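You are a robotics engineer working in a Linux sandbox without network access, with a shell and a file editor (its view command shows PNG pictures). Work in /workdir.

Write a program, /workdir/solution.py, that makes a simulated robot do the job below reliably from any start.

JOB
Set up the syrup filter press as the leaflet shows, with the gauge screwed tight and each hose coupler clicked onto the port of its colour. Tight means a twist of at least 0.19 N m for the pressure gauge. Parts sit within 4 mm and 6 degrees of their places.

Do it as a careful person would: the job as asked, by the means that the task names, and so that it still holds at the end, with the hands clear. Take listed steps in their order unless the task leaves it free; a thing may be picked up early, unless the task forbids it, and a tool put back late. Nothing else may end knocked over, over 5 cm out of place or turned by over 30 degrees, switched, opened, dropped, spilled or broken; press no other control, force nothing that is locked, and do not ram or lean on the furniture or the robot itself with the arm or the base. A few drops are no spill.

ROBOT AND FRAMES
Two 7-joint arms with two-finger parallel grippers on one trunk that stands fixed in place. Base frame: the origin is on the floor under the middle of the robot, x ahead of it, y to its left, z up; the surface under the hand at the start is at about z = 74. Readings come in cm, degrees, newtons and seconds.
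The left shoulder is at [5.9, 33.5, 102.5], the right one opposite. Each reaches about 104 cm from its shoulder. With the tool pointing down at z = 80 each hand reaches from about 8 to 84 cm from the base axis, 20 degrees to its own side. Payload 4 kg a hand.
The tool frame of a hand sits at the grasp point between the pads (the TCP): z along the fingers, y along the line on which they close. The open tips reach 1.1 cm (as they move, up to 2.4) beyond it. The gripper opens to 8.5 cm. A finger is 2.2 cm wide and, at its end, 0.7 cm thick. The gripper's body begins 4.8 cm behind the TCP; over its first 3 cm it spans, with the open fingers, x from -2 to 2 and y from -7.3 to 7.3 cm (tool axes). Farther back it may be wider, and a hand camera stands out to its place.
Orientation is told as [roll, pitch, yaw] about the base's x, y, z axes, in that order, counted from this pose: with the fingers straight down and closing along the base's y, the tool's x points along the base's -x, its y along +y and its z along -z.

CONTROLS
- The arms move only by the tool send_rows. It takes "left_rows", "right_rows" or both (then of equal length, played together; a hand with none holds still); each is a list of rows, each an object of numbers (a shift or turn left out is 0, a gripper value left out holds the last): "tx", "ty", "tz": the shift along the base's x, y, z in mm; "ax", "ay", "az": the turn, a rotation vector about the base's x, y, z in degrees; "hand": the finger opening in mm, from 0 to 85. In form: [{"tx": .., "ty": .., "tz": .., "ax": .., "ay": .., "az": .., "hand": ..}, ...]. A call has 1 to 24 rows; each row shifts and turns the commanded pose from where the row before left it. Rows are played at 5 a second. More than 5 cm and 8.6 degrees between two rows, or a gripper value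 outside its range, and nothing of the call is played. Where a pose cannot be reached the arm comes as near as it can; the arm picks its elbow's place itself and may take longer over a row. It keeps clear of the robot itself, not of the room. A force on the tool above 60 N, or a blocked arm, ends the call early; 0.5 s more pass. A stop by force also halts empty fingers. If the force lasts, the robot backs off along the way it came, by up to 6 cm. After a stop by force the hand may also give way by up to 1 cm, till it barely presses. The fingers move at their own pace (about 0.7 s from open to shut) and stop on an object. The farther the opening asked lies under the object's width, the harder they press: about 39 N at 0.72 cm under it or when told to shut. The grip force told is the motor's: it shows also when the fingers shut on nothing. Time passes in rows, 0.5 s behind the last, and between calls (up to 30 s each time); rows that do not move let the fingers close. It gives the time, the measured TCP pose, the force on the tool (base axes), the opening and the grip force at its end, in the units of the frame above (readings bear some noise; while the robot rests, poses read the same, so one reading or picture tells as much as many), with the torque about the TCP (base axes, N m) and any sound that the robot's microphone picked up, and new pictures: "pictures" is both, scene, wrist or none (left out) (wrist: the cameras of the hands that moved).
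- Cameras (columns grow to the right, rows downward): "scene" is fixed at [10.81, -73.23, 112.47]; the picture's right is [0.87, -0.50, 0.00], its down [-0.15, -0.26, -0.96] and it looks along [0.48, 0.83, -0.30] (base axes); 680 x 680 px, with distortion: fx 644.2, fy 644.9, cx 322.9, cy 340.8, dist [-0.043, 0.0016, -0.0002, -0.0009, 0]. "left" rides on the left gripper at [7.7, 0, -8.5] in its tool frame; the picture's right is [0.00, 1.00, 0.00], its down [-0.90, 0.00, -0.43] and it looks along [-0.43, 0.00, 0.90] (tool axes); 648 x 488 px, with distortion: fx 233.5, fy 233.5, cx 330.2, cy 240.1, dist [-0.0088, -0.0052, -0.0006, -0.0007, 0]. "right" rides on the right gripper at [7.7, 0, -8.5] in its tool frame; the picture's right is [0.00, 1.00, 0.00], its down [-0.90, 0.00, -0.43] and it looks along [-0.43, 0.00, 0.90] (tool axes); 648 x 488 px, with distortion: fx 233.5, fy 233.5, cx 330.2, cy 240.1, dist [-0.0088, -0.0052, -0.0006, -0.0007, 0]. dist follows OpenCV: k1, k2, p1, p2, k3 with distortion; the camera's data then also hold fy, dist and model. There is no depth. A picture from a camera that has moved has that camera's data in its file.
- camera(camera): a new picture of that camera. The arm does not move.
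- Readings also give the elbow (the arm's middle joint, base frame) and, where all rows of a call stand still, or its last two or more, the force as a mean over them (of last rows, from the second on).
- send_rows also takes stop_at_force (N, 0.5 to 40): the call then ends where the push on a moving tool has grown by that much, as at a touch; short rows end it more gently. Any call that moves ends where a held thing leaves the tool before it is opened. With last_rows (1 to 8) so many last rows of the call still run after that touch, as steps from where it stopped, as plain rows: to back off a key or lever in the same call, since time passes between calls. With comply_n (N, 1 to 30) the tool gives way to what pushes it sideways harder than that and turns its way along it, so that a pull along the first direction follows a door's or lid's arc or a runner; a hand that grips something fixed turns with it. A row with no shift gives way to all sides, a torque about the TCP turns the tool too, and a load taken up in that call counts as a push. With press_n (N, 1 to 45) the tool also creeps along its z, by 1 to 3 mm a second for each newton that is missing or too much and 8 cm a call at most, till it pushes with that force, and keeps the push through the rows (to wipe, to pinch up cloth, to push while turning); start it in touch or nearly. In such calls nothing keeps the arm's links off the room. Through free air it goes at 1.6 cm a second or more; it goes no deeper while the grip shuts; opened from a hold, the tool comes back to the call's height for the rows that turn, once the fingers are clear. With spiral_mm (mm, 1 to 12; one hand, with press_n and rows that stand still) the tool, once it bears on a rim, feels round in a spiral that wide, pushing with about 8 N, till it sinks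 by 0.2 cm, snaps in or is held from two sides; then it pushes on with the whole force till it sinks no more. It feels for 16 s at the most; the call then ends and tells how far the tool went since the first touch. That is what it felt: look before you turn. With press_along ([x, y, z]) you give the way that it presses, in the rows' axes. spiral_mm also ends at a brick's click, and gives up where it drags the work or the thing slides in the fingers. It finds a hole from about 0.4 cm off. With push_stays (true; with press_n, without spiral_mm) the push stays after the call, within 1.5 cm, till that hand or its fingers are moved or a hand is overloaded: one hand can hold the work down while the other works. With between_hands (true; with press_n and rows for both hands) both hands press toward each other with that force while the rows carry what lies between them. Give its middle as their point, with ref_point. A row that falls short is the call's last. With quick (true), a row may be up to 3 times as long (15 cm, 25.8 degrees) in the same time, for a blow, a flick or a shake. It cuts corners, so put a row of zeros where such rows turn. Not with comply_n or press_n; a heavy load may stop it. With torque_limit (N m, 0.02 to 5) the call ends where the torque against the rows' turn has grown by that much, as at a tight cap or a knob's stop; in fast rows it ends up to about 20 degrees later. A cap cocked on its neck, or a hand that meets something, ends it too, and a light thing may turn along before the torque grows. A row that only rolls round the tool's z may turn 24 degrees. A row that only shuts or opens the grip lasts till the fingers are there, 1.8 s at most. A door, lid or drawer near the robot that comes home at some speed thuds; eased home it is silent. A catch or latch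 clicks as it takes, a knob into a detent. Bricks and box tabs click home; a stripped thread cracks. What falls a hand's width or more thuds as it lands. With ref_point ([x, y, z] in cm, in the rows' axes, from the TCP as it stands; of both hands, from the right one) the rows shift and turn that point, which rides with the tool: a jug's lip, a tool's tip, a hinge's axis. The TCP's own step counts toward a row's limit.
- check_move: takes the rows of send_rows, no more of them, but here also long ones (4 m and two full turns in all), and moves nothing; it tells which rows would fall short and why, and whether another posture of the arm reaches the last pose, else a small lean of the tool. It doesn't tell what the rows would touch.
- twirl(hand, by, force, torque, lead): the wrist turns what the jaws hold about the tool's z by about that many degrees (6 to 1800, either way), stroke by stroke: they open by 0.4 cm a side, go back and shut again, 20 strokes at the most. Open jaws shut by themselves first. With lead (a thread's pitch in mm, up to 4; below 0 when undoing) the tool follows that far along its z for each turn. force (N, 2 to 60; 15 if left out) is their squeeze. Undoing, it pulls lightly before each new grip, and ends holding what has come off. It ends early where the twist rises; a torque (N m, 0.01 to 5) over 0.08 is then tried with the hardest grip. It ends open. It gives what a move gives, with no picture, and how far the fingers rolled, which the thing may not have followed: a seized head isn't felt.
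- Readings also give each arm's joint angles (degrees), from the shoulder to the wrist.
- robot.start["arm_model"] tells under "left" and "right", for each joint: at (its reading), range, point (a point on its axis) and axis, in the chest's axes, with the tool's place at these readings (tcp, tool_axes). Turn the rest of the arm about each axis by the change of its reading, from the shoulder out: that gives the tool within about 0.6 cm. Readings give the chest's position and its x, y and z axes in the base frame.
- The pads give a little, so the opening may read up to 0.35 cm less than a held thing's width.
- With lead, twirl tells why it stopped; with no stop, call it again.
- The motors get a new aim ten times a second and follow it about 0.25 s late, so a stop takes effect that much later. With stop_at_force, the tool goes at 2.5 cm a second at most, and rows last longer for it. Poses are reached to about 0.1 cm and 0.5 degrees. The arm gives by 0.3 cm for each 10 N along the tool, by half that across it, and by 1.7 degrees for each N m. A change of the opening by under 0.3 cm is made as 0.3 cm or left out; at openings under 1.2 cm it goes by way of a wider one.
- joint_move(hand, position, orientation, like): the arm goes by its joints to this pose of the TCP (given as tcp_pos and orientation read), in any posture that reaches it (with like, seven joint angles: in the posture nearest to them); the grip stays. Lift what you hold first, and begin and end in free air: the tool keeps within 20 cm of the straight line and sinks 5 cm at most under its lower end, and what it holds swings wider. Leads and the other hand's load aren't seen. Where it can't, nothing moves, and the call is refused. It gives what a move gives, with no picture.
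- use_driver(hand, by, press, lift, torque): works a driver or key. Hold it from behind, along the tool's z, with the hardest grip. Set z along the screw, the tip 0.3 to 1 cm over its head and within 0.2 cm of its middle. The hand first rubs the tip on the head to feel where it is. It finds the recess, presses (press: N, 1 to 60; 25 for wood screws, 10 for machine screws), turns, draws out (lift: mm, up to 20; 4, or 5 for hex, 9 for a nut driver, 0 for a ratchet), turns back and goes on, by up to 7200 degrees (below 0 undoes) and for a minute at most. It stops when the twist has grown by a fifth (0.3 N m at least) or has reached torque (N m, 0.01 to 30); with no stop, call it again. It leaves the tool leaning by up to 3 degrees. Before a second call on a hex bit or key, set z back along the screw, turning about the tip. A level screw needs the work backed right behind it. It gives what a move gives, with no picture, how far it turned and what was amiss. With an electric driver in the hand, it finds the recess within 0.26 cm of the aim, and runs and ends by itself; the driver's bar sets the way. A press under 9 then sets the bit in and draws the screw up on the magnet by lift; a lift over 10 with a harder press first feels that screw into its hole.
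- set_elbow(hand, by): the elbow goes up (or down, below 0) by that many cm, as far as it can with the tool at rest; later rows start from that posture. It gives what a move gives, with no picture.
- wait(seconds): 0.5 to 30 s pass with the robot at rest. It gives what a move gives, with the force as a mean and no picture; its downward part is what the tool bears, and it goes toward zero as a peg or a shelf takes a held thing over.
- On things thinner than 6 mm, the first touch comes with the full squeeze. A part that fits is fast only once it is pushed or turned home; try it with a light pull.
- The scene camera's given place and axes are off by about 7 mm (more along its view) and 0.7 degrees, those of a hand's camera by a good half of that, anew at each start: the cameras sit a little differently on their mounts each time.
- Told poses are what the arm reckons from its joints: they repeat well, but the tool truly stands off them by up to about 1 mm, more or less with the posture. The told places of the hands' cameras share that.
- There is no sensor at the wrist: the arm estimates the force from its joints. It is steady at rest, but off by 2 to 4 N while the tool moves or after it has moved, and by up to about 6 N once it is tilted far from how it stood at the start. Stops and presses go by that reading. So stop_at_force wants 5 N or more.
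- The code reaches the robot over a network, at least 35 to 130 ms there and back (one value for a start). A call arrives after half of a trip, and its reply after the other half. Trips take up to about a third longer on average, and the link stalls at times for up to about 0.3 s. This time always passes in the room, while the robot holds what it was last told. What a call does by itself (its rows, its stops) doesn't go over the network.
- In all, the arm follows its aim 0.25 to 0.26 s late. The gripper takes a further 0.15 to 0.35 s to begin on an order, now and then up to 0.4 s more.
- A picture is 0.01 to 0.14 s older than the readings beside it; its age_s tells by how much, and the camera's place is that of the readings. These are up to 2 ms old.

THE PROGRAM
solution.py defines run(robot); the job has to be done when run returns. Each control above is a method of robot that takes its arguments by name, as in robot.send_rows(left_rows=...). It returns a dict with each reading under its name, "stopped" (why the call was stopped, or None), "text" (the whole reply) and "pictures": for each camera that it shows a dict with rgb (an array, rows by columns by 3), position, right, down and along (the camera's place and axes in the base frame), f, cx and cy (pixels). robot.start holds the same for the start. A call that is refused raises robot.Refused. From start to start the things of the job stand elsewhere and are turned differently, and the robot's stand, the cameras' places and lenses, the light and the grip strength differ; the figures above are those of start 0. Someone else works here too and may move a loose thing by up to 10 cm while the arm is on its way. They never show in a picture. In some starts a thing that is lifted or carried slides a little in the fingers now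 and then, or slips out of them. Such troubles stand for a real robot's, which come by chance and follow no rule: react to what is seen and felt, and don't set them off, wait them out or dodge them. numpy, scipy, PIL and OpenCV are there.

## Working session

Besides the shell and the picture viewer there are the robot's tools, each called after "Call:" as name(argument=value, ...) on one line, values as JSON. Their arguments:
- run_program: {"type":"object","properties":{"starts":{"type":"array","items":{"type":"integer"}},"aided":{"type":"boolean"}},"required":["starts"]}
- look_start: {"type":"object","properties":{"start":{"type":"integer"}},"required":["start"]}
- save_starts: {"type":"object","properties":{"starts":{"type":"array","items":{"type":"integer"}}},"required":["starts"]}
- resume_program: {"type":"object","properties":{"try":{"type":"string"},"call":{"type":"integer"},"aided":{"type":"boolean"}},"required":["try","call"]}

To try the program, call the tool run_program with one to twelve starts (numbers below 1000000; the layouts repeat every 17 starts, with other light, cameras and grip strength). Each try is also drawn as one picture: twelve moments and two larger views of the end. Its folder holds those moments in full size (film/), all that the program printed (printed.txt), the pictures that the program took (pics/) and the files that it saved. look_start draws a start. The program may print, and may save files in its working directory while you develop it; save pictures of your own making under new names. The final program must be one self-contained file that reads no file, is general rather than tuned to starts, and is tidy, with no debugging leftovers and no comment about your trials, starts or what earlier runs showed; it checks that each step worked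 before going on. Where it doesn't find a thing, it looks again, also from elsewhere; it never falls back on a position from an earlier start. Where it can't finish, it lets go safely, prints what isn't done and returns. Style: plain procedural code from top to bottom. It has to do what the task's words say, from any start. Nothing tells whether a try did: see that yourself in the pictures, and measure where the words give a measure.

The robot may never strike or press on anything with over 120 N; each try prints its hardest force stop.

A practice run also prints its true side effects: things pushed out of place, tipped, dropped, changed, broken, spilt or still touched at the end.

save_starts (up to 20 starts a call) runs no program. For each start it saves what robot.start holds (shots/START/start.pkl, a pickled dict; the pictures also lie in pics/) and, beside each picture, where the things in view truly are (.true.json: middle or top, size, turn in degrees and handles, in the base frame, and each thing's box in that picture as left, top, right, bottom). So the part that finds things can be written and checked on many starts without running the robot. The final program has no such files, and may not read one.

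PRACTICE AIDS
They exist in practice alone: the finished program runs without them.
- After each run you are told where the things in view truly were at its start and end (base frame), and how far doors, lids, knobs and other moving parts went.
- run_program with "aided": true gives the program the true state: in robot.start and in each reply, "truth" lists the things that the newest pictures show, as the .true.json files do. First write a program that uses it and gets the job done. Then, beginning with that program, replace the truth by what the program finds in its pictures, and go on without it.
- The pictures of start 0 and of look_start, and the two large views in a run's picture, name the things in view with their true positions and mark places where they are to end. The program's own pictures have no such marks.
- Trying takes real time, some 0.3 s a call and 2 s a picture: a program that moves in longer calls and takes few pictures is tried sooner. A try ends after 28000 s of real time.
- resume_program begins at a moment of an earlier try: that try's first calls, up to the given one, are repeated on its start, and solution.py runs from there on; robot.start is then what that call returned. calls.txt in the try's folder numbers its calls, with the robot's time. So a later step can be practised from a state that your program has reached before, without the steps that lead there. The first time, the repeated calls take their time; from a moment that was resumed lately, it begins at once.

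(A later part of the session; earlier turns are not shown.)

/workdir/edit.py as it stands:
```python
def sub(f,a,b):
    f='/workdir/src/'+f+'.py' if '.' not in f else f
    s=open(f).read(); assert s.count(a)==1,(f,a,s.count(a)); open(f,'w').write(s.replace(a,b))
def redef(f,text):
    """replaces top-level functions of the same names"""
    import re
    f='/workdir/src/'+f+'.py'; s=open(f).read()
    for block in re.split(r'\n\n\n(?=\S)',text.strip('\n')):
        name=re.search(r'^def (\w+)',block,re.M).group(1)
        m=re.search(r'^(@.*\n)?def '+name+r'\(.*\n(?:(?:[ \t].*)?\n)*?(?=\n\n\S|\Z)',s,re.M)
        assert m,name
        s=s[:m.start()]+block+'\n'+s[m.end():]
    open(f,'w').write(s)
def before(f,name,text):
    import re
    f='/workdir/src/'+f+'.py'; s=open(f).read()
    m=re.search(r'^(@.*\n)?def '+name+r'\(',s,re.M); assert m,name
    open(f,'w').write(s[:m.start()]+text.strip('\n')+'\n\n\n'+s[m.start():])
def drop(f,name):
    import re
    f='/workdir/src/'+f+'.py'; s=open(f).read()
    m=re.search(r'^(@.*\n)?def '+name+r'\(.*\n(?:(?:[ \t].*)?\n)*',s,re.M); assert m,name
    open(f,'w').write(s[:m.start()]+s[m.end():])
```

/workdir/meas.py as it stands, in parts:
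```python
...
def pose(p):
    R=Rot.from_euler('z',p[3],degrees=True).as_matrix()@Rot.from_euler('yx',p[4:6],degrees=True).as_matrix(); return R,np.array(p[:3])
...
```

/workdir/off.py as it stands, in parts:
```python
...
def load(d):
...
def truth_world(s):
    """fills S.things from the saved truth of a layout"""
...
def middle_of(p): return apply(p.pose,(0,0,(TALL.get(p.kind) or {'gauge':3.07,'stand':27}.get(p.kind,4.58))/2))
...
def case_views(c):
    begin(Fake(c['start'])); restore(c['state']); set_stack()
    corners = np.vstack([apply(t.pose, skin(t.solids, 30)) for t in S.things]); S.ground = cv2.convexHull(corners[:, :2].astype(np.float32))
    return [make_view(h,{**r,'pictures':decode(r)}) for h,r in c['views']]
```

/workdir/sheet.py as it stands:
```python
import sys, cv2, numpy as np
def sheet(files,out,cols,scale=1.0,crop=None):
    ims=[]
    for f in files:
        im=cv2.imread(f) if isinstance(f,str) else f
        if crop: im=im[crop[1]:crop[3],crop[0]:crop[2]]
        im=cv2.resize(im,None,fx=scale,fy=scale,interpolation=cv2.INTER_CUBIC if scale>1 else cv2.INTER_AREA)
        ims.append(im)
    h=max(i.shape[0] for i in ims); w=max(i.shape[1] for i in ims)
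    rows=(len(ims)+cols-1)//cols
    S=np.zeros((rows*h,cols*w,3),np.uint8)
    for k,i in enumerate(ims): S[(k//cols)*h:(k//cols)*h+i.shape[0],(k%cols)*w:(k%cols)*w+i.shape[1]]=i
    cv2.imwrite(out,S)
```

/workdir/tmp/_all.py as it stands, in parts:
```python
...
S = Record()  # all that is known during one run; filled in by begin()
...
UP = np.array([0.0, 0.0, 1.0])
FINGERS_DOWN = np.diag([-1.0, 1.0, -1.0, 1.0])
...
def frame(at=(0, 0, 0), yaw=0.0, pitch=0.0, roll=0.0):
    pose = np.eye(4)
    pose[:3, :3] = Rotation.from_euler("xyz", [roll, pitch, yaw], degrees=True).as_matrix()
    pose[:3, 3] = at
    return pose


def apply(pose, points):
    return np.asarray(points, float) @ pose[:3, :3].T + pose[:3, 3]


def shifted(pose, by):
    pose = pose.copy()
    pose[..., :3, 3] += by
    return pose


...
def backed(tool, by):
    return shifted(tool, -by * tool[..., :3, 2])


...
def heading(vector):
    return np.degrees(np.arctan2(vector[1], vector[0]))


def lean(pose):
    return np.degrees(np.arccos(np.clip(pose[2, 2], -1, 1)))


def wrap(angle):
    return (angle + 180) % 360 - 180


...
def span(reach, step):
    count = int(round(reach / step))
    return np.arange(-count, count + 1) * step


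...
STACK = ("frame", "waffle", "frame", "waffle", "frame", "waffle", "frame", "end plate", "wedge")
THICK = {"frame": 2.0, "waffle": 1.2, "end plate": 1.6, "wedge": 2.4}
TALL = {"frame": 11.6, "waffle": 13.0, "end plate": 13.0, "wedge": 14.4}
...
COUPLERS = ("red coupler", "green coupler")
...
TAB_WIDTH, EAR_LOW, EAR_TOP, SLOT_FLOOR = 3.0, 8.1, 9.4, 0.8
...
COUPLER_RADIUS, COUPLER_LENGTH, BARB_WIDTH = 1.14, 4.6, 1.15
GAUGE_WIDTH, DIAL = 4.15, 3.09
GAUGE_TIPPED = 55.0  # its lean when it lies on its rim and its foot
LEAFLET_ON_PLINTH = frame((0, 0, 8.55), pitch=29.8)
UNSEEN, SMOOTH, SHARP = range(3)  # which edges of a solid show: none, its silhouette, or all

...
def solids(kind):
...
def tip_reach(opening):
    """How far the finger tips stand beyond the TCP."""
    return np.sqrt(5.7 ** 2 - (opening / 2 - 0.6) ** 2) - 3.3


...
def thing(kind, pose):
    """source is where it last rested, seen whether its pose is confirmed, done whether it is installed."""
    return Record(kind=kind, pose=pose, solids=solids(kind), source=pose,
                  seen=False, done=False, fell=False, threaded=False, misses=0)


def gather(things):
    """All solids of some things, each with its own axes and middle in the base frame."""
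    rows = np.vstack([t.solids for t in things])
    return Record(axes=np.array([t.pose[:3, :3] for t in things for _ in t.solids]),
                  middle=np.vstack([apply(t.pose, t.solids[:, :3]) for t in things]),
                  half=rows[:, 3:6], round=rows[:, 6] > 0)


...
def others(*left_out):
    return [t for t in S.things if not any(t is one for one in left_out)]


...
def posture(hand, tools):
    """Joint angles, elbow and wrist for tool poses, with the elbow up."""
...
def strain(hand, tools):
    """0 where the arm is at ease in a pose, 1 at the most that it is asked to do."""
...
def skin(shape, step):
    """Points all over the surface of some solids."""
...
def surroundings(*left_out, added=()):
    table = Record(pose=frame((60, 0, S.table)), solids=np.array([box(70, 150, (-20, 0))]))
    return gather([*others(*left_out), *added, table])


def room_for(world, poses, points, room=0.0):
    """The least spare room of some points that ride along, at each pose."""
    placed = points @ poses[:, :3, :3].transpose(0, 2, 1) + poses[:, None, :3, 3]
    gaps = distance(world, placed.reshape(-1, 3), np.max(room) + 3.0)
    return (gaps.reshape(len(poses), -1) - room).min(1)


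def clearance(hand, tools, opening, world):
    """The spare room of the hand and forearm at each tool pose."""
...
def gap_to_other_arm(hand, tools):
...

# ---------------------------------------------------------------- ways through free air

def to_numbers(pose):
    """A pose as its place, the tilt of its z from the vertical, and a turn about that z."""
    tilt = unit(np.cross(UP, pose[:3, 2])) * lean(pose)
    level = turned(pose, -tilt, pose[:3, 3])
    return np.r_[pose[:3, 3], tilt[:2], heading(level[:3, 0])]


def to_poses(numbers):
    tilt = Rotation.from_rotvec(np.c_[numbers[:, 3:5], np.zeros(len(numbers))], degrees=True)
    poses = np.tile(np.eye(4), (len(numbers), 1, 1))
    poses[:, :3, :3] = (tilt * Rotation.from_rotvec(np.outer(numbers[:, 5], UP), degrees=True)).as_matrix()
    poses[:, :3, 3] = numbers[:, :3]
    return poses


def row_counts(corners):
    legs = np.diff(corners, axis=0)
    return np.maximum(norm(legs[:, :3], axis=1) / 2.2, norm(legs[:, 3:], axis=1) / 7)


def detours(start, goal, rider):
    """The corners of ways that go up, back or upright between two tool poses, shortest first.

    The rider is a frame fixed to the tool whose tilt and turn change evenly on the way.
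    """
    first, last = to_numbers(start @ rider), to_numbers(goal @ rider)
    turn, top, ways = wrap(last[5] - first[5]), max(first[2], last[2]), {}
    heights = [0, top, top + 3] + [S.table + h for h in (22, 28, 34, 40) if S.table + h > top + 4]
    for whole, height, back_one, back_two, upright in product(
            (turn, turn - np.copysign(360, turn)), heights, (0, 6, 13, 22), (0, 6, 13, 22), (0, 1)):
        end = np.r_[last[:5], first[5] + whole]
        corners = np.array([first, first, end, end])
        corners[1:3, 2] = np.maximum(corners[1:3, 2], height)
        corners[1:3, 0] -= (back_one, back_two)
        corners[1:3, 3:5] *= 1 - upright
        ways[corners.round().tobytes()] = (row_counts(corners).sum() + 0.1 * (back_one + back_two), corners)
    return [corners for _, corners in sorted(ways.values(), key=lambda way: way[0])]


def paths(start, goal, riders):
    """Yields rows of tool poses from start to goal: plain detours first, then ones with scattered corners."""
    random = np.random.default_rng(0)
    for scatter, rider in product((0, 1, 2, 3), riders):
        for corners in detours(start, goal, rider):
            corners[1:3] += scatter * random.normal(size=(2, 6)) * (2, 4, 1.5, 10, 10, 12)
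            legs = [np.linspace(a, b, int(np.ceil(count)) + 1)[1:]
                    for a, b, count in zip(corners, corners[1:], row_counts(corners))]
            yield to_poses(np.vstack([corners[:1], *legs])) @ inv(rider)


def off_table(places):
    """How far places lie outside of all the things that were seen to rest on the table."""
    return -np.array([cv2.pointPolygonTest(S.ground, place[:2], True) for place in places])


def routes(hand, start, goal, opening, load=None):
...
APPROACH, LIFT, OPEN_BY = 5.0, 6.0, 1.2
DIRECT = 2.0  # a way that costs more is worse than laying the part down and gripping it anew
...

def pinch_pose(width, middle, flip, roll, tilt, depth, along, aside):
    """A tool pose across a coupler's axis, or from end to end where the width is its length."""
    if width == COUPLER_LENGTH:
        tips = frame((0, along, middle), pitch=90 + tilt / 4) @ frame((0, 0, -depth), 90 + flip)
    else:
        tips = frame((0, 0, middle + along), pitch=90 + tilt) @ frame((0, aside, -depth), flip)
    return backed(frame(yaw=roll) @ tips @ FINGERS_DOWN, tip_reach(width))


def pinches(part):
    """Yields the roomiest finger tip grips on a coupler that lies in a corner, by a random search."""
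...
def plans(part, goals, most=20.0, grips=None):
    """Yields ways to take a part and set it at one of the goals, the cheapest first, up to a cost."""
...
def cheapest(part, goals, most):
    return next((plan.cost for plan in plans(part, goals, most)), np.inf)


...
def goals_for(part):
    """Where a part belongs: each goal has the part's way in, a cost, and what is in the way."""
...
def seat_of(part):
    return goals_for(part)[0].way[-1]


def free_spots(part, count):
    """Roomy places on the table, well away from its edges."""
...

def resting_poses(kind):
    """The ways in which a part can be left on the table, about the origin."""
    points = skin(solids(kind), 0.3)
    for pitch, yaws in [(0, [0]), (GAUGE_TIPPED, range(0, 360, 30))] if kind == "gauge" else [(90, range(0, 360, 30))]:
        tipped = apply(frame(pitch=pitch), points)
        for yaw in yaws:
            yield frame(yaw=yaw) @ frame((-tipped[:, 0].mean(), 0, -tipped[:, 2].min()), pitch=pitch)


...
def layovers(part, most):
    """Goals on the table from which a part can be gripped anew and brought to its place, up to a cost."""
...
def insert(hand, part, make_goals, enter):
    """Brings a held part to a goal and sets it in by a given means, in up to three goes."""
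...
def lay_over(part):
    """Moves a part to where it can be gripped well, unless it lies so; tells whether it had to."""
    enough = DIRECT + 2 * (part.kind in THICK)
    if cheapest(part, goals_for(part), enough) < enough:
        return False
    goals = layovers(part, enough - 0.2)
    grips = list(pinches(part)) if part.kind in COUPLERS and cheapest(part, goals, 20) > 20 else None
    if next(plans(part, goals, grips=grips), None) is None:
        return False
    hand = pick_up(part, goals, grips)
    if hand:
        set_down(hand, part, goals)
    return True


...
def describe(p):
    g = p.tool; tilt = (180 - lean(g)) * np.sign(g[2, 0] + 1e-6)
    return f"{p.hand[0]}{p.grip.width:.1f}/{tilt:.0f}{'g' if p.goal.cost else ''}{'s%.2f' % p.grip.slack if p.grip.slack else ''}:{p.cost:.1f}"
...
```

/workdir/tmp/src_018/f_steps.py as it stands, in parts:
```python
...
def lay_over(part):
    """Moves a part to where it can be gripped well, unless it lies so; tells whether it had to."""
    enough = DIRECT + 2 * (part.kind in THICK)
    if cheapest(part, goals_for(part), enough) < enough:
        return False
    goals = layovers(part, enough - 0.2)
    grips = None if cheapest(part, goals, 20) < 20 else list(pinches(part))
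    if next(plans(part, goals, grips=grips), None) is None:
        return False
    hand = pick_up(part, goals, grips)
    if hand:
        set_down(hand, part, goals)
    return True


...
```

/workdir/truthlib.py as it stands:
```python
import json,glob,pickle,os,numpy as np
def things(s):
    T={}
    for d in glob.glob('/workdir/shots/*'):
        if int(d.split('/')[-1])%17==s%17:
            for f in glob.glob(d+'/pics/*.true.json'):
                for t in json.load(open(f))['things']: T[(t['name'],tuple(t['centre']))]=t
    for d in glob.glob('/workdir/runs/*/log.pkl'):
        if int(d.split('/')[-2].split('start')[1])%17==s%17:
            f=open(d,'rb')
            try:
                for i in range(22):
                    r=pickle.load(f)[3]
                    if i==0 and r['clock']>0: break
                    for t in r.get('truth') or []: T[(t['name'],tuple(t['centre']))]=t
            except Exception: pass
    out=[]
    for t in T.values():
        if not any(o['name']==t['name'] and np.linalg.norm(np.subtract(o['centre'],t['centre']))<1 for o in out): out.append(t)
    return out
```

```bash
cd /workdir && ./py - <<'E'
from edit import *
redef('c_arm','''
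def row_counts(corners):
    legs = np.diff(corners, axis=-2)
    return np.maximum(norm(legs[..., :3], axis=-1) / 2.2, norm(legs[..., 3:], axis=-1) / 7)


def detours(start, goal, rider):
    """The corners of ways that go up, back, forth or upright between two tool poses.

    The rider is a frame fixed to the tool whose tilt and turn change evenly on the way.
    """
    first, last = to_numbers(start @ rider), to_numbers(goal @ rider)
    turn, top, ways = wrap(last[5] - first[5]), max(first[2], last[2]), {}
    heights = [0, top, top + 3] + [S.table + h for h in (22, 28, 34, 40) if S.table + h > top + 4]
    for whole, height, back_one, back_two, upright, midway in product(
            (turn, turn - np.copysign(360, turn)), heights, SWERVES, SWERVES, (0, 1), (0, 0.5)):
        corners = first + np.outer((0, 0, midway, 1, 1), np.r_[last[:5] - first[:5], whole])
        corners[1:4, 2] = np.maximum(corners[1:4, 2], height)
        corners[1:4, 0] -= (0 if midway else back_one, back_one, back_two)
        corners[1:4, 3:5] *= 1 - upright
        ways[corners.round().tobytes()] = corners
    return np.array(list(ways.values()))


def paths(start, goal, riders, measure):
    """Yields rows of tool poses from start to goal: plain detours by some measure, then ones with scattered corners."""
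    random = np.random.default_rng(0)
    for scatter, rider in product((0, 1.5, 3), riders):
        ways = detours(start, goal, rider)
        ways[:, 1:4] += scatter * random.normal(size=(len(ways), 2, 6))[:, [0, 0, 1]] * (2, 4, 1.5, 10, 10, 12)
        for corners in ways[np.argsort(measure(ways))]:
            legs = [np.linspace(a, b, int(np.ceil(count)) + 1)[1:]
                    for a, b, count in zip(corners, corners[1:], row_counts(corners))]
            yield to_poses(np.vstack([corners[:1], *legs])) @ inv(rider)


def routes(hand, start, goal, opening, load=None):
    """Yields tool paths within reach that keep the hand and its load clear of all things.

    The shortest come first, but with a load those that keep it low and well over the table.
    """
    world, riders, ends = surroundings(load), [FINGERS_DOWN], np.array([start, goal])
    cargo = np.zeros((1, 3))
    if load is not None:
        held = inv(start) @ load.pose
        cargo = apply(held, skin(load.solids, 1.2))
        if lean(load.pose) < 25 and lean(goal @ held) < 25:
            riders.insert(0, shifted(held, -held[:3, 3]))
    tests = [lambda tools: room_for(world, tools, cargo, 0.3), lambda tools: clearance(hand, tools, opening, world),
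             lambda tools: gap_to_other_arm(hand, tools) - 17]
    room_at_ends, most = [test(ends) - 0.15 for test in tests], max(1.1, strain(hand, ends).max() + 0.05)

    def is_clear(tools):
        away = norm(tools[:, None, :3, 3] - ends[:, :3, 3], axis=2)
        return all((test(tools) >= np.minimum((room + 0.15 * away).min(1), 1.5)).all()
                   for test, room in zip(tests, room_at_ends))

    for tools in paths(start, goal, riders, length_of if load is None else hazard_of):
        if (strain(hand, tools).max() <= most and is_clear(tools[::4]) and is_clear(tools)
                and abs(np.diff(posture(hand, tools).joints, axis=0)).max(initial=0) <= 30):
            yield tools
''')
before('c_arm','routes','''
def length_of(ways):
    return row_counts(ways).sum(1) + 0.05 * abs(np.diff(ways[..., 0])).sum(1)


def hazard_of(ways):
    """Sums up, over each way, how far a load would fall and how likely it would bounce off the table."""
    places = np.linspace(ways[:, :-1, :3], ways[:, 1:, :3], 5)[1::2]
    height, outside = np.maximum(places[..., 2] - S.table, 3), off_table(places.reshape(-1, 3)).reshape(places.shape[:3])
    return ((height / 100 + np.exp(2 * np.minimum(outside - 3, 0) / height)) * row_counts(ways)).sum((0, 2))
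''')
sub('c_arm','''# ---------------------------------------------------------------- ways through free air
''','''# ---------------------------------------------------------------- ways through free air

SWERVES = -13, -10, -6, 0, 6, 10, 13, 22  # how far a way may bend back toward the robot

''')
E
./py t_route.py '018*'
```

```text
018_start31 f:z101,x-1..10,n39,0.4s w:z100,x-2..4,n21,0.1s f:z108,x-3..10,n28,0.6s w:z102,x-2..4,n21,0.1s f:z105,x-5..10,n31,0.5s w:z102,x-3..5,n20,0.1s f:z105,x-10..-0,n31,0.8s e:z102,x-15..-0,n29,0.5s w:z102,x-3..4,n20,0.1s r:z96,x6..12,n40,1.2s r:z94,x-10..12,n32,0.5s g:z86,x-19..12,n35,1.8s g:z94,x6..12,n24,0.6s g:z106,x-14..0,n17,0.1s
018_start32 f:z101,x-0..1,n21,0.2s w:z108,x-1..9,n25,0.3s f:z102,x-0..2,n21,0.1s
018_start33 f:z108,x-0..13,n27,0.4s w:z100,x-0..6,n20,0.1s f:z105,x-0..12,n33,0.3s w:z102,x-2..4,n21,0.1s f:z108,x0..9,n30,0.5s w:z102,x-4..4,n20,0.1s f:z108,x0..10,n34,0.6s e:z105,x0..11,n37,0.4s w:z102,x-6..3,n20,0.1s r:z83,x-14..-2,n8,0.1s r:z91,x-14..-7,n21,0.2s g:z86,x-14..7,n15,0.2s g:z96,x-14..14,n32,0.4s g:z106,x-13..-1,n20,0.2s g:z106,x-14..-1,n20,0.2s g:z106,x-13..-1,n20,0.2s g:z106,x-13..-1,n20,0.2s g:z106,x-14..-1,n19,0.2s g:z106,x-13..-1,n20,0.2s g:z106,x-13..-1,n20,0.2s g:z106,x-13..-1,n20,0.2s g:z106,x-13..-1,n20,0.2s g:z106,x-13..-1,n20,0.2s g:z106,x-13..-1,n20,0.2s
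018_start34 f:z101,x-13..0,n23,0.5s w:z100,x-0..2,n17,0.1s f:z108,x-2..9,n27,0.5s w:z102,x0..2,n19,0.1s f:z105,x-12..0,n29,0.7s w:z102,x0..3,n16,0.1s f:z105,x-13..1,n32,0.6s e:z102,x-17..1,n31,0.6s w:z102,x1..4,n16,0.1s r:z94,x-15..-8,n29,0.4s g:z94,x-9..8,n37,0.6s g:z106,x-15..-1,n18,0.1s
018_start35 f:z101,x-1..11,n22,0.2s w:z100,x-0..6,n18,0.1s f:z102,x-0..10,n25,0.2s w:z102,x0..7,n20,0.1s f:z102,x1..11,n28,0.2s w:z102,x1..7,n17,0.1s f:z102,x1..11,n32,0.2s e:z102,x2..12,n35,0.3s w:z102,x2..7,n17,0.1s r:z96,x-8..6,n33,0.4s g:z93,x-12..9,n34,0.4s g:z106,x-9..7,n24,0.1s
018_start36 f:z102,x-13..0,n21,0.4s w:z100,x-1..0,n18,0.1s f:z105,x-5..11,n29,0.4s w:z102,x-3..3,n20,0.1s f:z105,x-4..11,n31,0.4s w:z102,x-6..3,n18,0.1s f:z105,x-3..12,n34,0.4s e:z102,x-11..0,n36,0.7s w:z102,x-8..2,n18,0.1s r:z91,x-11..-5,n33,0.2s g:z96,x-18..11,n40,0.6s g:z106,x-13..-0,n17,0.1s
018_start37 f:z102,x0..14,n20,0.2s w:z100,x-0..9,n23,0.1s f:z105,x0..15,n26,0.3s w:z102,x-0..8,n24,0.2s f:z105,x-0..16,n29,0.3s w:z102,x-0..6,n21,0.1s f:z105,x-1..16,n32,0.4s e:z102,x-1..18,n33,0.2s w:z102,x-1..5,n21,0.1s r:z90,x-11..-5,n20,0.3s g:z91,x-11..12,n41,0.3s g:z106,x-13..1,n28,0.1s
018_start38 f:z99,x1..10,n20,0.1s w:z106,x-7..5,n24,0.3s f:z102,x-1..9,n22,0.1s w:z105,x-9..4,n28,0.3s f:z102,x-7..10,n27,0.1s w:z104,x-12..4,n29,0.4s f:z102,x-9..9,n27,0.1s e:z101,x-3..9,n42,0.7s w:z106,x-14..3,n32,0.5s r:z90,x-11..12,n33,0.2s g:z91,x-10..-1,n18,0.1s g:z106,x-4..12,n30,0.1s
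018_start39 f:z108,x0..11,n25,0.5s w:z100,x0..5,n21,0.1s f:z108,x0..10,n27,0.4s w:z102,x-0..2,n22,0.1s f:z105,x-10..7,n31,1.0s w:z102,x-0..-0,n19,0.1s f:z105,x-10..8,n35,1.0s e:z108,x-0..11,n35,0.7s w:z102,x-2..5,n21,0.1s r:z91,x-16..-4,n20,0.3s g:z83,x-10..5,n16,0.1s g:z94,x-11..12,n45,0.6s g:z106,x-13..1,n18,0.2s
018_start40 f:z108,x-4..13,n27,0.4s w:z101,x-0..8,n23,0.1s f:z105,x-2..10,n27,0.7s w:z102,x0..9,n24,0.2s f:z105,x0..11,n29,0.4s w:z102,x-2..8,n22,0.1s f:z105,x0..12,n32,0.4s e:z105,x0..7,n33,0.4s w:z102,x0..10,n20,0.1s r:z96,x8..17,n38,1.5s r:z91,x-12..18,n28,0.2s g:z96,x-7..15,n43,1.0s g:z106,x-9..4,n28,0.1s
018_start41 f:z101,x-12..-1,n20,0.4s w:z102,x-5..1,n21,0.1s f:z102,x-12..-1,n24,0.4s w:z104,x-5..1,n22,0.1s f:z102,x-12..-1,n28,0.6s w:z104,x-5..3,n20,0.0s f:z102,x-15..-1,n29,0.5s e:z102,x-15..0,n30,0.3s w:z104,x-6..0,n19,0.0s r:z90,x-14..-7,n18,0.2s g:z83,x-14..-8,n14,0.3s g:z102,x-14..11,n42,1.1s g:z106,x-15..-0,n17,0.1s
018_start42 f:z101,x0..9,n21,0.2s w:z108,x-0..11,n28,0.4s f:z102,x-0..3,n19,0.1s w:z102,x-11..3,n30,0.6s f:z102,x-0..3,n20,0.1s w:z108,x-0..10,n34,0.6s f:z102,x-0..3,n17,0.1s e:z102,x0..3,n19,0.1s w:z114,x0..14,n42,1.3s r:z91,x-12..6,n26,0.2s g:z92,x-14..-6,n29,5.5s g:z106,x-12..6,n28,0.2s
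[  1.   103.24  25.43   0.3 ] [ 0.   97.77 25.76  0.46] [  1.   114.    45.     5.52]
```

```bash
cd /workdir && ./py - <<'E'
from edit import *
drop('c_arm','paths')
before('c_arm','off_table','''
def scattered(ways, by, random):
    ways = ways.copy()
    ways[:, 1:4] += by * random.normal(size=(len(ways), 3, 6)) * (2, 3, 1.5, 8, 8, 12)
    return ways


def path_through(corners):
    legs = [np.linspace(a, b, int(np.ceil(count)) + 1)[1:] for a, b, count in zip(corners, corners[1:], row_counts(corners))]
    return to_poses(np.vstack([corners[:1], *legs]))
''')
redef('c_arm','''
def routes(hand, start, goal, opening, load=None):
    """Yields tool paths within reach that keep the hand and its load clear of all things.

    The shortest come first, but with a load those that keep it low and well over the table.
    """
    world, riders, ends = surroundings(load), [FINGERS_DOWN], np.array([start, goal])
    cargo, measure, random = np.zeros((1, 3)), length_of, np.random.default_rng(0)
    if load is not None:
        held = inv(start) @ load.pose
        cargo, measure = apply(held, skin(load.solids, 1.2)), hazard_of
        if lean(load.pose) < 25 and lean(goal @ held) < 25:
            riders.insert(0, shifted(held, -held[:3, 3]))
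    tests = [lambda tools: room_for(world, tools, cargo, 0.3), lambda tools: clearance(hand, tools, opening, world),
             lambda tools: gap_to_other_arm(hand, tools) - 17]
    room_at_ends, most = [test(ends) - 0.15 for test in tests], max(1.1, strain(hand, ends).max() + 0.05)

    def is_clear(tools):
        away = norm(tools[:, None, :3, 3] - ends[:, :3, 3], axis=2)
        return all((test(tools) >= np.minimum((room + 0.15 * away).min(1), 1.5)).all()
                   for test, room in zip(tests, room_at_ends))

    def feasible(ways, rider):
        for corners in ways[np.argsort(measure(ways))]:
            tools = path_through(corners) @ inv(rider)
            if (strain(hand, tools).max() <= most and is_clear(tools[::4]) and is_clear(tools)
                    and abs(np.diff(posture(hand, tools).joints, axis=0)).max(initial=0) <= 30):
                yield corners, tools

    for scatter, rider in product((0, 1.5), riders):
        for corners, tools in feasible(scattered(detours(start, goal, rider), scatter, random), rider):
            for nudge in () if load is None else (1, 1, 0.7, 0.7, 0.4, 0.4):
                variants = scattered(np.tile(corners, (30, 1, 1)), nudge, random)
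                corners, tools = next(feasible(np.r_[variants, [corners]], rider))
            yield tools
''')
E
./py t_route.py '018*'
```

```text
018_start31 f:z102,x-1..9,n34,0.5s w:z100,x-2..6,n18,0.1s f:z109,x-3..10,n27,0.7s w:z103,x-2..6,n21,0.2s f:z107,x-5..11,n27,0.7s w:z102,x-3..5,n20,0.1s f:z105,x-9..-0,n24,1.0s e:z102,x-14..-0,n29,0.9s w:z102,x-3..4,n20,0.1s r:z95,x5..12,n41,1.7s r:z93,x-5..12,n28,0.6s g:z87,x-18..12,n33,2.2s g:z95,x5..12,n26,0.9s g:z106,x-14..0,n17,0.2s
018_start32 f:z101,x-0..2,n21,0.2s w:z109,x-1..9,n22,0.4s f:z102,x-0..2,n21,0.2s
018_start33 f:z108,x-0..13,n27,0.5s w:z100,x-0..5,n20,0.1s f:z105,x-0..12,n28,0.4s w:z103,x-2..5,n21,0.2s f:z111,x0..11,n26,0.6s w:z102,x-4..4,n20,0.1s f:z109,x0..7,n28,0.7s e:z103,x0..9,n31,0.6s w:z102,x-6..3,n20,0.1s r:z83,x-14..-2,n8,0.1s r:z91,x-14..-7,n21,0.3s g:z85,x-14..7,n14,0.2s g:z96,x-14..12,n30,0.8s g:z107,x-14..-1,n19,0.5s g:z107,x-14..-1,n19,0.5s g:z107,x-13..-1,n19,0.4s g:z107,x-13..-1,n19,0.4s g:z107,x-14..-1,n19,0.5s g:z107,x-14..-1,n20,0.6s g:z106,x-14..-1,n20,0.4s g:z106,x-13..-1,n19,0.5s g:z107,x-13..-1,n19,0.5s g:z107,x-13..-1,n19,0.5s g:z107,x-13..-1,n19,0.5s
018_start34 f:z102,x-11..0,n21,0.6s w:z101,x-0..3,n16,0.1s f:z108,x-2..7,n23,0.6s w:z103,x0..5,n18,0.1s f:z105,x-11..0,n24,0.9s w:z102,x0..3,n16,0.1s f:z105,x-14..1,n29,0.8s e:z103,x-16..1,n32,0.9s w:z102,x1..4,n16,0.1s r:z96,x-15..-8,n26,0.7s g:z95,x-9..9,n35,1.1s g:z106,x-15..-1,n16,0.3s
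018_start35 f:z101,x-1..8,n19,0.3s w:z101,x-0..7,n17,0.1s f:z102,x-0..9,n22,0.3s w:z102,x0..7,n19,0.2s f:z102,x1..11,n29,0.3s w:z102,x1..7,n17,0.1s f:z102,x1..11,n32,0.4s e:z102,x2..12,n34,0.5s w:z102,x2..7,n17,0.1s r:z96,x-8..7,n30,0.7s g:z95,x-12..11,n33,0.8s g:z106,x-9..10,n26,0.3s
018_start36 f:z102,x-13..0,n19,0.6s w:z100,x-1..4,n17,0.2s f:z106,x-5..10,n27,0.6s w:z103,x-3..3,n20,0.2s f:z107,x-4..10,n27,0.7s w:z102,x-6..3,n18,0.1s f:z105,x-3..11,n30,0.7s e:z103,x-11..1,n31,1.0s w:z102,x-8..2,n18,0.1s r:z91,x-11..-5,n33,0.5s g:z96,x-18..13,n37,1.0s g:z106,x-13..-0,n17,0.2s
018_start37 f:z101,x0..10,n19,0.5s w:z102,x-0..9,n21,0.2s f:z106,x0..13,n20,0.4s w:z102,x-0..7,n19,0.3s f:z107,x-0..13,n23,0.5s w:z102,x-0..6,n21,0.1s f:z107,x-1..16,n28,0.5s e:z103,x-1..18,n32,0.3s w:z102,x-1..5,n21,0.1s r:z90,x-11..-5,n20,0.5s g:z91,x-11..12,n41,0.7s g:z106,x-13..1,n28,0.3s
018_start38 f:z100,x0..9,n18,0.2s w:z107,x-5..5,n19,0.4s f:z104,x-1..8,n19,0.2s w:z106,x-7..4,n23,0.5s f:z102,x-6..9,n29,0.3s w:z107,x-8..4,n26,0.5s f:z102,x-9..10,n27,0.3s e:z104,x-3..11,n39,1.0s w:z108,x-9..4,n29,0.7s r:z92,x-11..10,n33,0.4s g:z92,x-10..-1,n18,0.2s g:z106,x-4..14,n31,0.4s
018_start39 f:z109,x0..10,n25,0.7s w:z101,x0..6,n20,0.2s f:z109,x0..10,n26,0.6s w:z103,x-0..4,n20,0.3s f:z106,x-9..7,n26,1.3s w:z102,x-0..-0,n19,0.1s f:z106,x-10..8,n28,1.3s e:z109,x-0..11,n31,0.9s w:z102,x-2..5,n21,0.1s r:z91,x-16..-4,n20,0.5s g:z83,x-10..5,n16,0.2s g:z95,x-11..11,n37,1.1s g:z106,x-13..1,n18,0.3s
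018_start40 f:z109,x-4..10,n24,0.6s w:z101,x-0..7,n19,0.2s f:z105,x-2..11,n24,0.9s w:z102,x0..6,n20,0.2s f:z105,x0..10,n23,0.6s w:z103,x-0..8,n21,0.2s f:z106,x0..7,n26,0.5s e:z105,x0..7,n33,0.5s w:z102,x0..10,n20,0.1s r:z95,x8..17,n33,1.9s r:z91,x-10..18,n30,0.3s g:z96,x-7..13,n40,1.3s g:z106,x-9..4,n28,0.3s
018_start41 f:z102,x-12..-1,n18,0.5s w:z103,x-5..3,n21,0.1s f:z105,x-11..-1,n21,0.5s w:z105,x-5..2,n21,0.2s f:z105,x-11..-1,n23,0.8s w:z104,x-5..3,n20,0.1s f:z103,x-14..-1,n29,0.7s e:z102,x-10..0,n29,0.6s w:z104,x-6..0,n19,0.1s r:z90,x-15..-7,n20,0.4s g:z83,x-14..-8,n14,0.3s g:z102,x-14..10,n38,1.4s g:z106,x-16..-0,n18,0.3s
018_start42 f:z102,x0..8,n20,0.2s w:z109,x-0..9,n22,0.5s f:z102,x-0..3,n19,0.2s w:z102,x-11..3,n27,0.8s f:z102,x-0..3,n20,0.2s w:z109,x-0..8,n31,0.7s f:z102,x-0..3,n17,0.1s e:z102,x0..3,n19,0.1s w:z113,x0..9,n31,1.5s r:z91,x-12..6,n26,0.2s g:z93,x-16..-6,n25,6.0s g:z106,x-12..3,n26,0.4s
[  1.   103.8   23.32   0.43] [ 0.   98.11 24.84  0.71] [  1.   112.74  41.     5.96]
```

```bash
cd /workdir && ./py - <<'E'
from edit import *
drop('c_arm','scattered'); drop('c_arm','path_through')
before('c_arm','off_table','''
def paths(start, goal, riders, measure):
    """Yields rows of tool poses from start to goal: plain detours by some measure, then ones with scattered corners."""
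    random = np.random.default_rng(0)
    for scatter, rider in product((0, 2), riders):
        ways = detours(start, goal, rider)
        nudges = random.normal(size=(len(ways), 2, 6)) * random.uniform(0, scatter, (len(ways), 1, 1))
        ways[:, 1:4] += nudges[:, [0, 0, 1]] * (3, 6, 2, 15, 15, 18)
        for corners in ways[np.argsort(measure(ways))]:
            legs = [np.linspace(a, b, int(np.ceil(count)) + 1)[1:]
                    for a, b, count in zip(corners, corners[1:], row_counts(corners))]
            yield to_poses(np.vstack([corners[:1], *legs])) @ inv(rider)
''')
redef('c_arm','''
def routes(hand, start, goal, opening, load=None):
    """Yields tool paths within reach that keep the hand and its load clear of all things.

    The shortest come first, but with a load those that keep it low and well over the table.
    """
    world, riders, ends = surroundings(load), [FINGERS_DOWN], np.array([start, goal])
    cargo = np.zeros((1, 3))
    if load is not None:
        held = inv(start) @ load.pose
        cargo = apply(held, skin(load.solids, 1.2))
        if lean(load.pose) < 25 and lean(goal @ held) < 25:
            riders.insert(0, shifted(held, -held[:3, 3]))
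    tests = [lambda tools: room_for(world, tools, cargo, 0.3), lambda tools: clearance(hand, tools, opening, world),
             lambda tools: gap_to_other_arm(hand, tools) - 17]
    room_at_ends, most = [test(ends) - 0.15 for test in tests], max(1.1, strain(hand, ends).max() + 0.05)

    def is_clear(tools):
        away = norm(tools[:, None, :3, 3] - ends[:, :3, 3], axis=2)
        return all((test(tools) >= np.minimum((room + 0.15 * away).min(1), 1.5)).all()
                   for test, room in zip(tests, room_at_ends))

    for tools in paths(start, goal, riders, length_of if load is None else hazard_of):
        if (strain(hand, tools).max() <= most and is_clear(tools[::4]) and is_clear(tools)
                and abs(np.diff(posture(hand, tools).joints, axis=0)).max(initial=0) <= 30):
            yield tools
''')
E
cat > t_fallen.py <<'E'
"""plans for the located fallen parts"""
from off import *
C=pickle.load(open('tmp/drops.pkl','rb')); F=pickle.load(open('tmp/found.pkl','rb')); pick=[int(a) for a in sys.argv[1:]]
for i,c in enumerate(C):
    if i not in F or not c['true'] or (pick and i not in pick): continue
    case_views(c); p=thing(c['kind'],c['source']); p.pose=F[i]; S.things.append(p)
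    if norm(middle_of(p)-c['true']['centre'])>1.5: print(i,'not located'); continue
    t0=time.time(); pl=next(plans(p,goals_for(p)),None); out=[describe(pl) if pl else 'NONE']
    enough=DIRECT+2*(p.kind in THICK)
    if not pl or pl.cost>enough:
        G=layovers(p,enough-0.2); pl=next(plans(p,G),None); out+=[len(G),describe(pl) if pl else 'NONE']
        if pl: out+=[pl.goal.way[-1][:3,3].round(),lean(pl.goal.way[-1]).round()]
    print(i,p.kind,middle_of(p).round(),lean(p.pose).round(),*out,round(time.time()-t0),flush=True)
E
./py t_fallen.py
```

```text
4 gauge [35. 31. 75.] 176.0 NONE 13 NONE 5
5 red coupler [ 46. -17.  75.] 95.0 l2.3/-90:1.7 0
6 frame [59. 39. 84.] 29.0 l3.0/0:0.4 0
7 waffle [34. -5. 75.] 90.0 NONE 1 r3.0/90g:3.6 [ 70. -24.  75.] 90.0 4
10 frame [49. 40. 81.] 1.0 l3.0/0:0.5 0
11 wedge [ 45. -35.  82.] 0.0 r3.0/0:0.3 0
12 not located
13 green coupler [ 36. -44.  75.] 95.0 NONE 10 r2.3/80g:2.5 [ 67. -33.  75.] 90.0 4
14 end plate [53. 44. 75.] 89.0 NONE 2 NONE 5
15 wedge [ 51. -13.  81.] 74.0 r3.0/-70:0.7 0
18 wedge [ 52. -24.  86.] 0.0 r3.0/0:0.2 0
19 gauge [60. 14. 76.] 166.0 NONE 12 NONE 5
21 end plate [65. 45. 81.] 2.0 l1.6/20g:1.9 1
22 wedge [ 63. -32.  86.] 12.0 r3.0/60:0.4 0
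23 gauge [32. 17. 76.] 176.0 NONE 13 NONE 5
24 red coupler [38. -8. 75.] 98.0 l2.3/70:2.1 10 l2.3/70g:2.1 [36. -6. 75.] 90.0 4
25 frame [45. 29. 80.] 27.0 l3.0/0:0.5 0
26 waffle [ 51. -24.  81.] 0.0 r3.0/10:0.6 0
27 not located
28 frame [48. 51. 81.] 0.0 l3.0/0:0.5 0
29 waffle [ 49. -21.  81.] 0.0 r3.0/10:0.5 0
30 green coupler [ 24. -30.  75.] 92.0 l2.3/-70:2.4 8 l2.3/90g:2.4 [61. 38. 75.] 90.0 5
31 end plate [46. 44. 81.] 0.0 l3.0/0:0.5 0
32 wedge [ 41. -13.  80.] 124.0 NONE 8 NONE 6
33 gauge [38.  9. 76.] 2.0 r4.2/0:0.8 0
34 red coupler [ 54. -41.  75.] 91.0 r2.3/60:1.1 0
35 end plate [58. 46. 81.] 0.0 l3.0/0:0.5 0
36 waffle [ 41. -18.  83.] 53.0 l3.0/-50:1.4 0
```

```bash
cd /workdir && ./py - <<'E'
from edit import *
redef('d_plan','''
def side_grips(base, extra, width, half, heights, floors, overhangs, most_tilt, breadth=None):
    """Grips across a width, along the y of a base frame; the more of the face lies under the pads, the cheaper.

    The face reaches half to either side and over some heights. The pads end at a floor
    height and overhang the edge of the face that is farther from the hand.
    """
    breadth = breadth or half
    face = np.array(list(product(np.linspace(-breadth, breadth, 15), [0], np.linspace(*heights, 25))))
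    for tilt, floor, overhang in product(span(most_tilt, 10), floors, overhangs):
        sine, cosine = np.sin(np.radians(tilt)), np.cos(np.radians(tilt))
        for side in {np.sign(tilt) or 1, np.sign(tilt) or -1}:
            tips = frame((side * (1.1 * abs(cosine) - half - overhang), 0, floor + 1.1 * abs(sine)), 0, tilt)
            x, _, z = apply(inv(tips), face).T
            covered = (abs(x) < 1.1) & (z > 0) & (z < 3.7)
            area = covered.mean() * 2 * breadth * np.ptp(heights)
            if area > 0.9:
                cost = extra + 1.2 / area + 0.3 * abs(x[covered].mean()) + ((tilt - 10) / 130) ** 2
                tool = backed(base @ tips @ FINGERS_DOWN, tip_reach(width))
                yield Record(tool=tool, width=width, opening=width + OPEN_BY, slack=0.0, cost=cost)


@lru_cache(None)
def grips_on(kind):
    """The tool poses, in a part's frame, by which it is best held."""
    if kind in THICK:
        floors = (EAR_TOP + 0.3, TALL["frame"] + 0.25, TALL["waffle"] + 0.25)
        tab = (EAR_TOP, TALL[kind]), floors, (-0.25, 0.25, 0.75, 1.25, 1.75), 90
        return [*side_grips(frame(), 0, TAB_WIDTH, THICK[kind] / 2, *tab),
                *side_grips(frame(yaw=90), 0.4, THICK[kind], TAB_WIDTH / 2, *tab)]
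    if kind in COUPLERS:
        return [*side_grips(frame(), 0, 2 * COUPLER_RADIUS, COUPLER_RADIUS, (0, 2.4), (0.3,), (-0.25, -0.8), 140, 0.5)]
    return [*side_grips(frame(), 0, GAUGE_WIDTH, 0.85, (1.35, 3.0), (0.6, 1.1), (0.25, 0.5, 0.8), 140, 0.5)]


def resting_poses(kind):
    """The ways in which a part can be left on the table, about the origin."""
    pitch = GAUGE_TIPPED if kind == "gauge" else 90
    upright = [frame()] * (kind == "gauge")
    return upright + [grounded(kind, frame(yaw=yaw, pitch=pitch)) for yaw in range(0, 360, 30)]


def rest_goal(part, pose, cost=0.0):
    return Record(way=np.array([shifted(pose, LIFT * UP), shifted(pose, 0.1 * UP)]), cost=cost, world=surroundings(part))


def layovers(part, most):
    """Goals from which a part can be gripped anew and brought to its place, each leg up to a cost."""
    present, goals = part.pose, goals_for(part)

    def rests(poses, room, by_way_of=()):
        for part.pose in poses:
            if room_for(gather(others(part)), part.pose[None], skin(part.solids, 1.0))[0] > room:
                cost = min(cheapest(part, goals, most), 0.5 + cheapest(part, by_way_of, 2 * most))
                yield from [rest_goal(part, part.pose, cost)] * bool(cost < np.inf)

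    rolls = (0, SIDEWAYS, -SIDEWAYS) if part.kind in THICK else ()
    in_slot, on_table = [*rests([part.slot @ grounded(part.kind, frame(roll=roll)) for roll in rolls], -0.2)], []
    for spot in free_spots(part, 4):
        if len(on_table) < 8:
            on_table += rests([shifted(resting, spot) for resting in resting_poses(part.kind)], 0.8, in_slot)
    part.pose = present
    return in_slot + on_table
''')
before('d_plan','resting_poses','''
def grounded(kind, turn):
    """The pose of a part, so turned, that rests on the origin."""
    points = apply(turn, skin(solids(kind), 0.5))
    return shifted(turn, -np.r_[points[:, :2].mean(0), points[:, 2].min()])
''')
before('d_plan','pinch_pose','''
def rim_grips(kind):
    """Yields grips on the ears, sides and foot of a plate whose tab cannot be reached."""
    ear = frame((0, 0, (EAR_LOW + EAR_TOP) / 2), roll=-90)
    yield from side_grips(ear, 1, EAR_TOP - EAR_LOW, THICK[kind] / 2, (5.45, 7.2), (5.7,), (-0.25, 0.25, 0.75), 90)
    upper, lower = [(5.45, 6.3, -90), (7.2, 8.75, -90), (4.5, EAR_TOP, 0)], [(5.45, 2, -90), (0, 0, 180), (4, 0, 180)]
    for y, z, roll in upper + lower * (kind != "wedge"):
        yield from side_grips(frame((0, y, z), roll=roll) @ frame(yaw=90), 1, THICK[kind], 1.5, (-2.5, 0), (-2.5,), (0,), 50)
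''')
sub('a_base','''GAUGE_TIPPED = 55.0  # its lean when it lies on its rim and its foot
''','''GAUGE_TIPPED = 55.0  # its lean when it lies on its rim and its foot
SIDEWAYS = 77.5  # a plate's lean when it stands on an ear and a corner
''')
sub('a_base','''source=pose,
''','''slot=pose, source=pose,
''')
sub('a_base','"""source is where it last rested,','"""slot and source are where it first and last rested,')
sub('f_steps','''    grips = list(pinches(part)) if part.kind in COUPLERS and cheapest(part, goals, 20) > 20 else None
''','''    grips = None
    if part.kind in THICK:
        grips = [*grips_on(part.kind), *rim_grips(part.kind)]
    elif part.kind in COUPLERS and cheapest(part, goals, 20) > 20:
        grips = [*pinches(part)]
''')
sub('t_fallen.py',"pl=next(plans(p,G),None)","pl=next(plans(p,G,grips=[*grips_on(p.kind),*rim_grips(p.kind)] if p.kind in THICK else None),None)")
E
./py t_fallen.py 4 7 13 14 19 23 32
cat > t_flat.py <<'E'
"""plans for plates lying flat anywhere"""
from off import *
rng=np.random.default_rng(int(sys.argv[1])); ok=0
for trial in range(int(sys.argv[2])):
    s=int(rng.integers(17)); truth_world(s); n=int(rng.integers(9))
    S.ground=cv2.convexHull(np.vstack([apply(t.pose, skin(t.solids, 30)) for t in S.things])[:,:2].astype(np.float32))
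    for i,k in enumerate(STACK[:n+1]):
        p=min([t for t in others(*S.stack) if t.kind==k],key=lambda t:norm(t.pose[:3,3]-S.stand.pose[:3,3]))
        if i<n: p.pose=seat_of(p); S.stack.append(p)
    while True:
        at=S.stand.pose[:3,3]+(rng.uniform(-16,20),rng.uniform(0,1.3)*(p.slot[1,3]-S.stand.pose[1,3]),0)
        p.pose=shifted(grounded(p.kind,frame(yaw=rng.uniform(0,360),pitch=90)),at)
        if room_for(gather(others(p)),p.pose[None],skin(p.solids,1.0))[0]>0: break
    t0=time.time(); pl=next(plans(p,goals_for(p)),None); out=[describe(pl) if pl else '-']
    if not pl or pl.cost>4:
        G=layovers(p,3.8); pl=next(plans(p,G,grips=[*grips_on(p.kind),*rim_grips(p.kind)]),None); out+=[len(G),describe(pl) if pl else 'NONE']
        if pl: out+=[pl.goal.way[-1][:3,3].round(),lean(pl.goal.way[-1]).round(),round(pl.goal.cost,1)]
    print(s,n,p.kind,at.round(),'tab to',heading(p.pose[:3,2]).round(),*out,round(time.time()-t0),flush=True)
E
./py t_flat.py 1 20 > tmp/a.txt & ./py t_flat.py 2 20 > tmp/b.txt; wait; cat tmp/a.txt tmp/b.txt
```

```text
4 gauge [35. 31. 75.] 176.0 NONE 13 NONE 6
7 waffle [34. -5. 75.] 90.0 NONE 3 r1.3/90g:2.9 [ 55. -28.  75.] 0.0 9
13 green coupler [ 36. -44.  75.] 95.0 NONE 10 r2.3/80g:2.5 [ 67. -33.  75.] 90.0 4
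14 end plate [53. 44. 75.] 89.0 NONE 6 l3.0/50g:1.9 [67. 42. 75.] 0.0 8
19 gauge [60. 14. 76.] 166.0 NONE 12 NONE 6
23 gauge [32. 17. 76.] 176.0 NONE 13 NONE 6
32 wedge [ 41. -13.  80.] 124.0 NONE 17 r1.3/90g:2.5 [ 41. -37.  75.] 0.0 9
8 4 frame [33. 31. 74.] tab to -38.0 - 5 l1.3/90g:3.4 [47. 42. 75.] 0.0 0.5 7
13 3 waffle [32.  2. 74.] tab to -101.0 l3.0/60:2.2 0
4 3 waffle [ 55. -10.  74.] tab to 164.0 l3.0/-60:2.2 0
6 8 wedge [ 41. -39.  74.] tab to 7.0 - 8 r3.0/80g:1.6 [ 70. -25.  75.] 90.0 0.9 12
9 1 waffle [27. -1. 74.] tab to 118.0 - 2 NONE 17
2 6 frame [67. 38. 74.] tab to 147.0 - 13 l3.0/-90g:2.0 [ 34. -17.  75.] 90.0 0.9 8
3 4 frame [34. 36. 74.] tab to -23.0 - 5 l1.3/90g:3.5 [62. 34. 75.] 0.0 0.5 5
14 8 wedge [ 58. -45.  74.] tab to -96.0 r3.0/50:0.7 0
10 7 end plate [32. 44. 74.] tab to -81.0 - 11 r3.0/70g:2.3 [ 29. -36.  75.] 90.0 1.1 9
15 2 frame [63. 29. 74.] tab to 166.0 - 12 l1.3/90g:3.0 [49. 26. 75.] 0.0 0.5 10
14 6 frame [62. 39. 74.] tab to 67.0 - 10 l3.0/90g:2.9 [64. 30. 75.] 90.0 2.0 10
11 7 end plate [29. 28. 74.] tab to 40.0 - 9 r3.0/90g:2.9 [ 57. -26.  75.] 90.0 1.5 17
16 4 frame [42. 82. 74.] tab to -129.0 - 3 l3.0/-90g:2.1 [62. 18. 75.] 90.0 0.9 5
5 7 end plate [38. 40. 74.] tab to -34.0 - 10 l3.0/80g:2.8 [60. 32. 80.] 78.0 1.2 15
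2 0 frame [63. 30. 74.] tab to 149.0 - 11 l1.3/90g:2.9 [ 37. -16.  75.] 90.0 0.9 10
8 0 frame [30. 28. 74.] tab to 91.0 l3.0/50:1.5 0
0 1 waffle [ 42. -19.  74.] tab to 114.0 r3.0/60:1.7 0
13 1 waffle [33.  4. 74.] tab to 107.0 - 4 r3.0/90g:4.5 [38. -4. 75.] 90.0 3.2 20
6 3 waffle [ 32. -37.  74.] tab to -89.0 r3.0/60:2.2 0
2 3 waffle [ 35. -12.  74.] tab to 99.0 r3.0/60:2.0 0
14 2 frame [67. 35. 74.] tab to 139.0 - 10 l3.0/80g:2.2 [64. 30. 75.] 90.0 1.4 10
11 8 wedge [ 58. -36.  74.] tab to -153.0 r3.0/-80:1.5 0
14 5 waffle [ 37. -11.  74.] tab to 132.0 r3.0/-70:1.7 0
13 4 frame [34. 42. 74.] tab to -159.0 - 3 l1.3/90g:3.0 [52. 37. 75.] 0.0 0.5 9
1 6 frame [35. 27. 74.] tab to -148.0 r3.0/-70:1.1 0
9 5 waffle [30. -6. 74.] tab to -155.0 - 2 NONE 17
0 8 wedge [ 74. -42.  74.] tab to 88.0 r3.0/-70:1.0 0
13 5 waffle [ 60. -26.  74.] tab to 126.0 l3.0/-70:1.5 0
8 7 end plate [39. 61. 74.] tab to 39.0 - 7 l3.0/70g:2.0 [65. 41. 75.] 90.0 1.1 11
2 3 waffle [36. -5. 74.] tab to 5.0 - 12 r3.0/90g:3.2 [ 34. -17.  75.] 90.0 2.0 18
4 8 wedge [ 71. -48.  74.] tab to -157.0 - 11 r3.0/50g:1.1 [ 78. -36.  80.] 78.0 0.5 5
2 1 waffle [36. -2. 74.] tab to 137.0 r3.0/60:1.9 0
16 0 frame [37. 71. 74.] tab to -23.0 - 3 l3.0/90g:2.0 [62. 18. 75.] 90.0 1.2 5
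10 6 frame [26. 40. 74.] tab to 77.0 l3.0/50:1.2 0
14 7 end plate [65. 42. 74.] tab to 28.0 - 15 l1.3/90g:2.9 [41. 46. 75.] 0.0 0.5 6
6 3 waffle [ 35. -30.  74.] tab to 25.0 - 3 r3.0/70g:3.1 [ 70. -26.  75.] 90.0 1.8 9
0 3 waffle [ 43. -14.  74.] tab to 93.0 - 8 r1.3/90g:4.8 [45. 25. 75.] 90.0 1.9 19
6 7 end plate [32. 43. 74.] tab to -75.0 r3.0/-60:1.1 0
7 3 waffle [ 79. -33.  74.] tab to -64.0 - 4 NONE 8
0 5 waffle [ 74. -29.  74.] tab to 5.0 - 10 NONE 17
```

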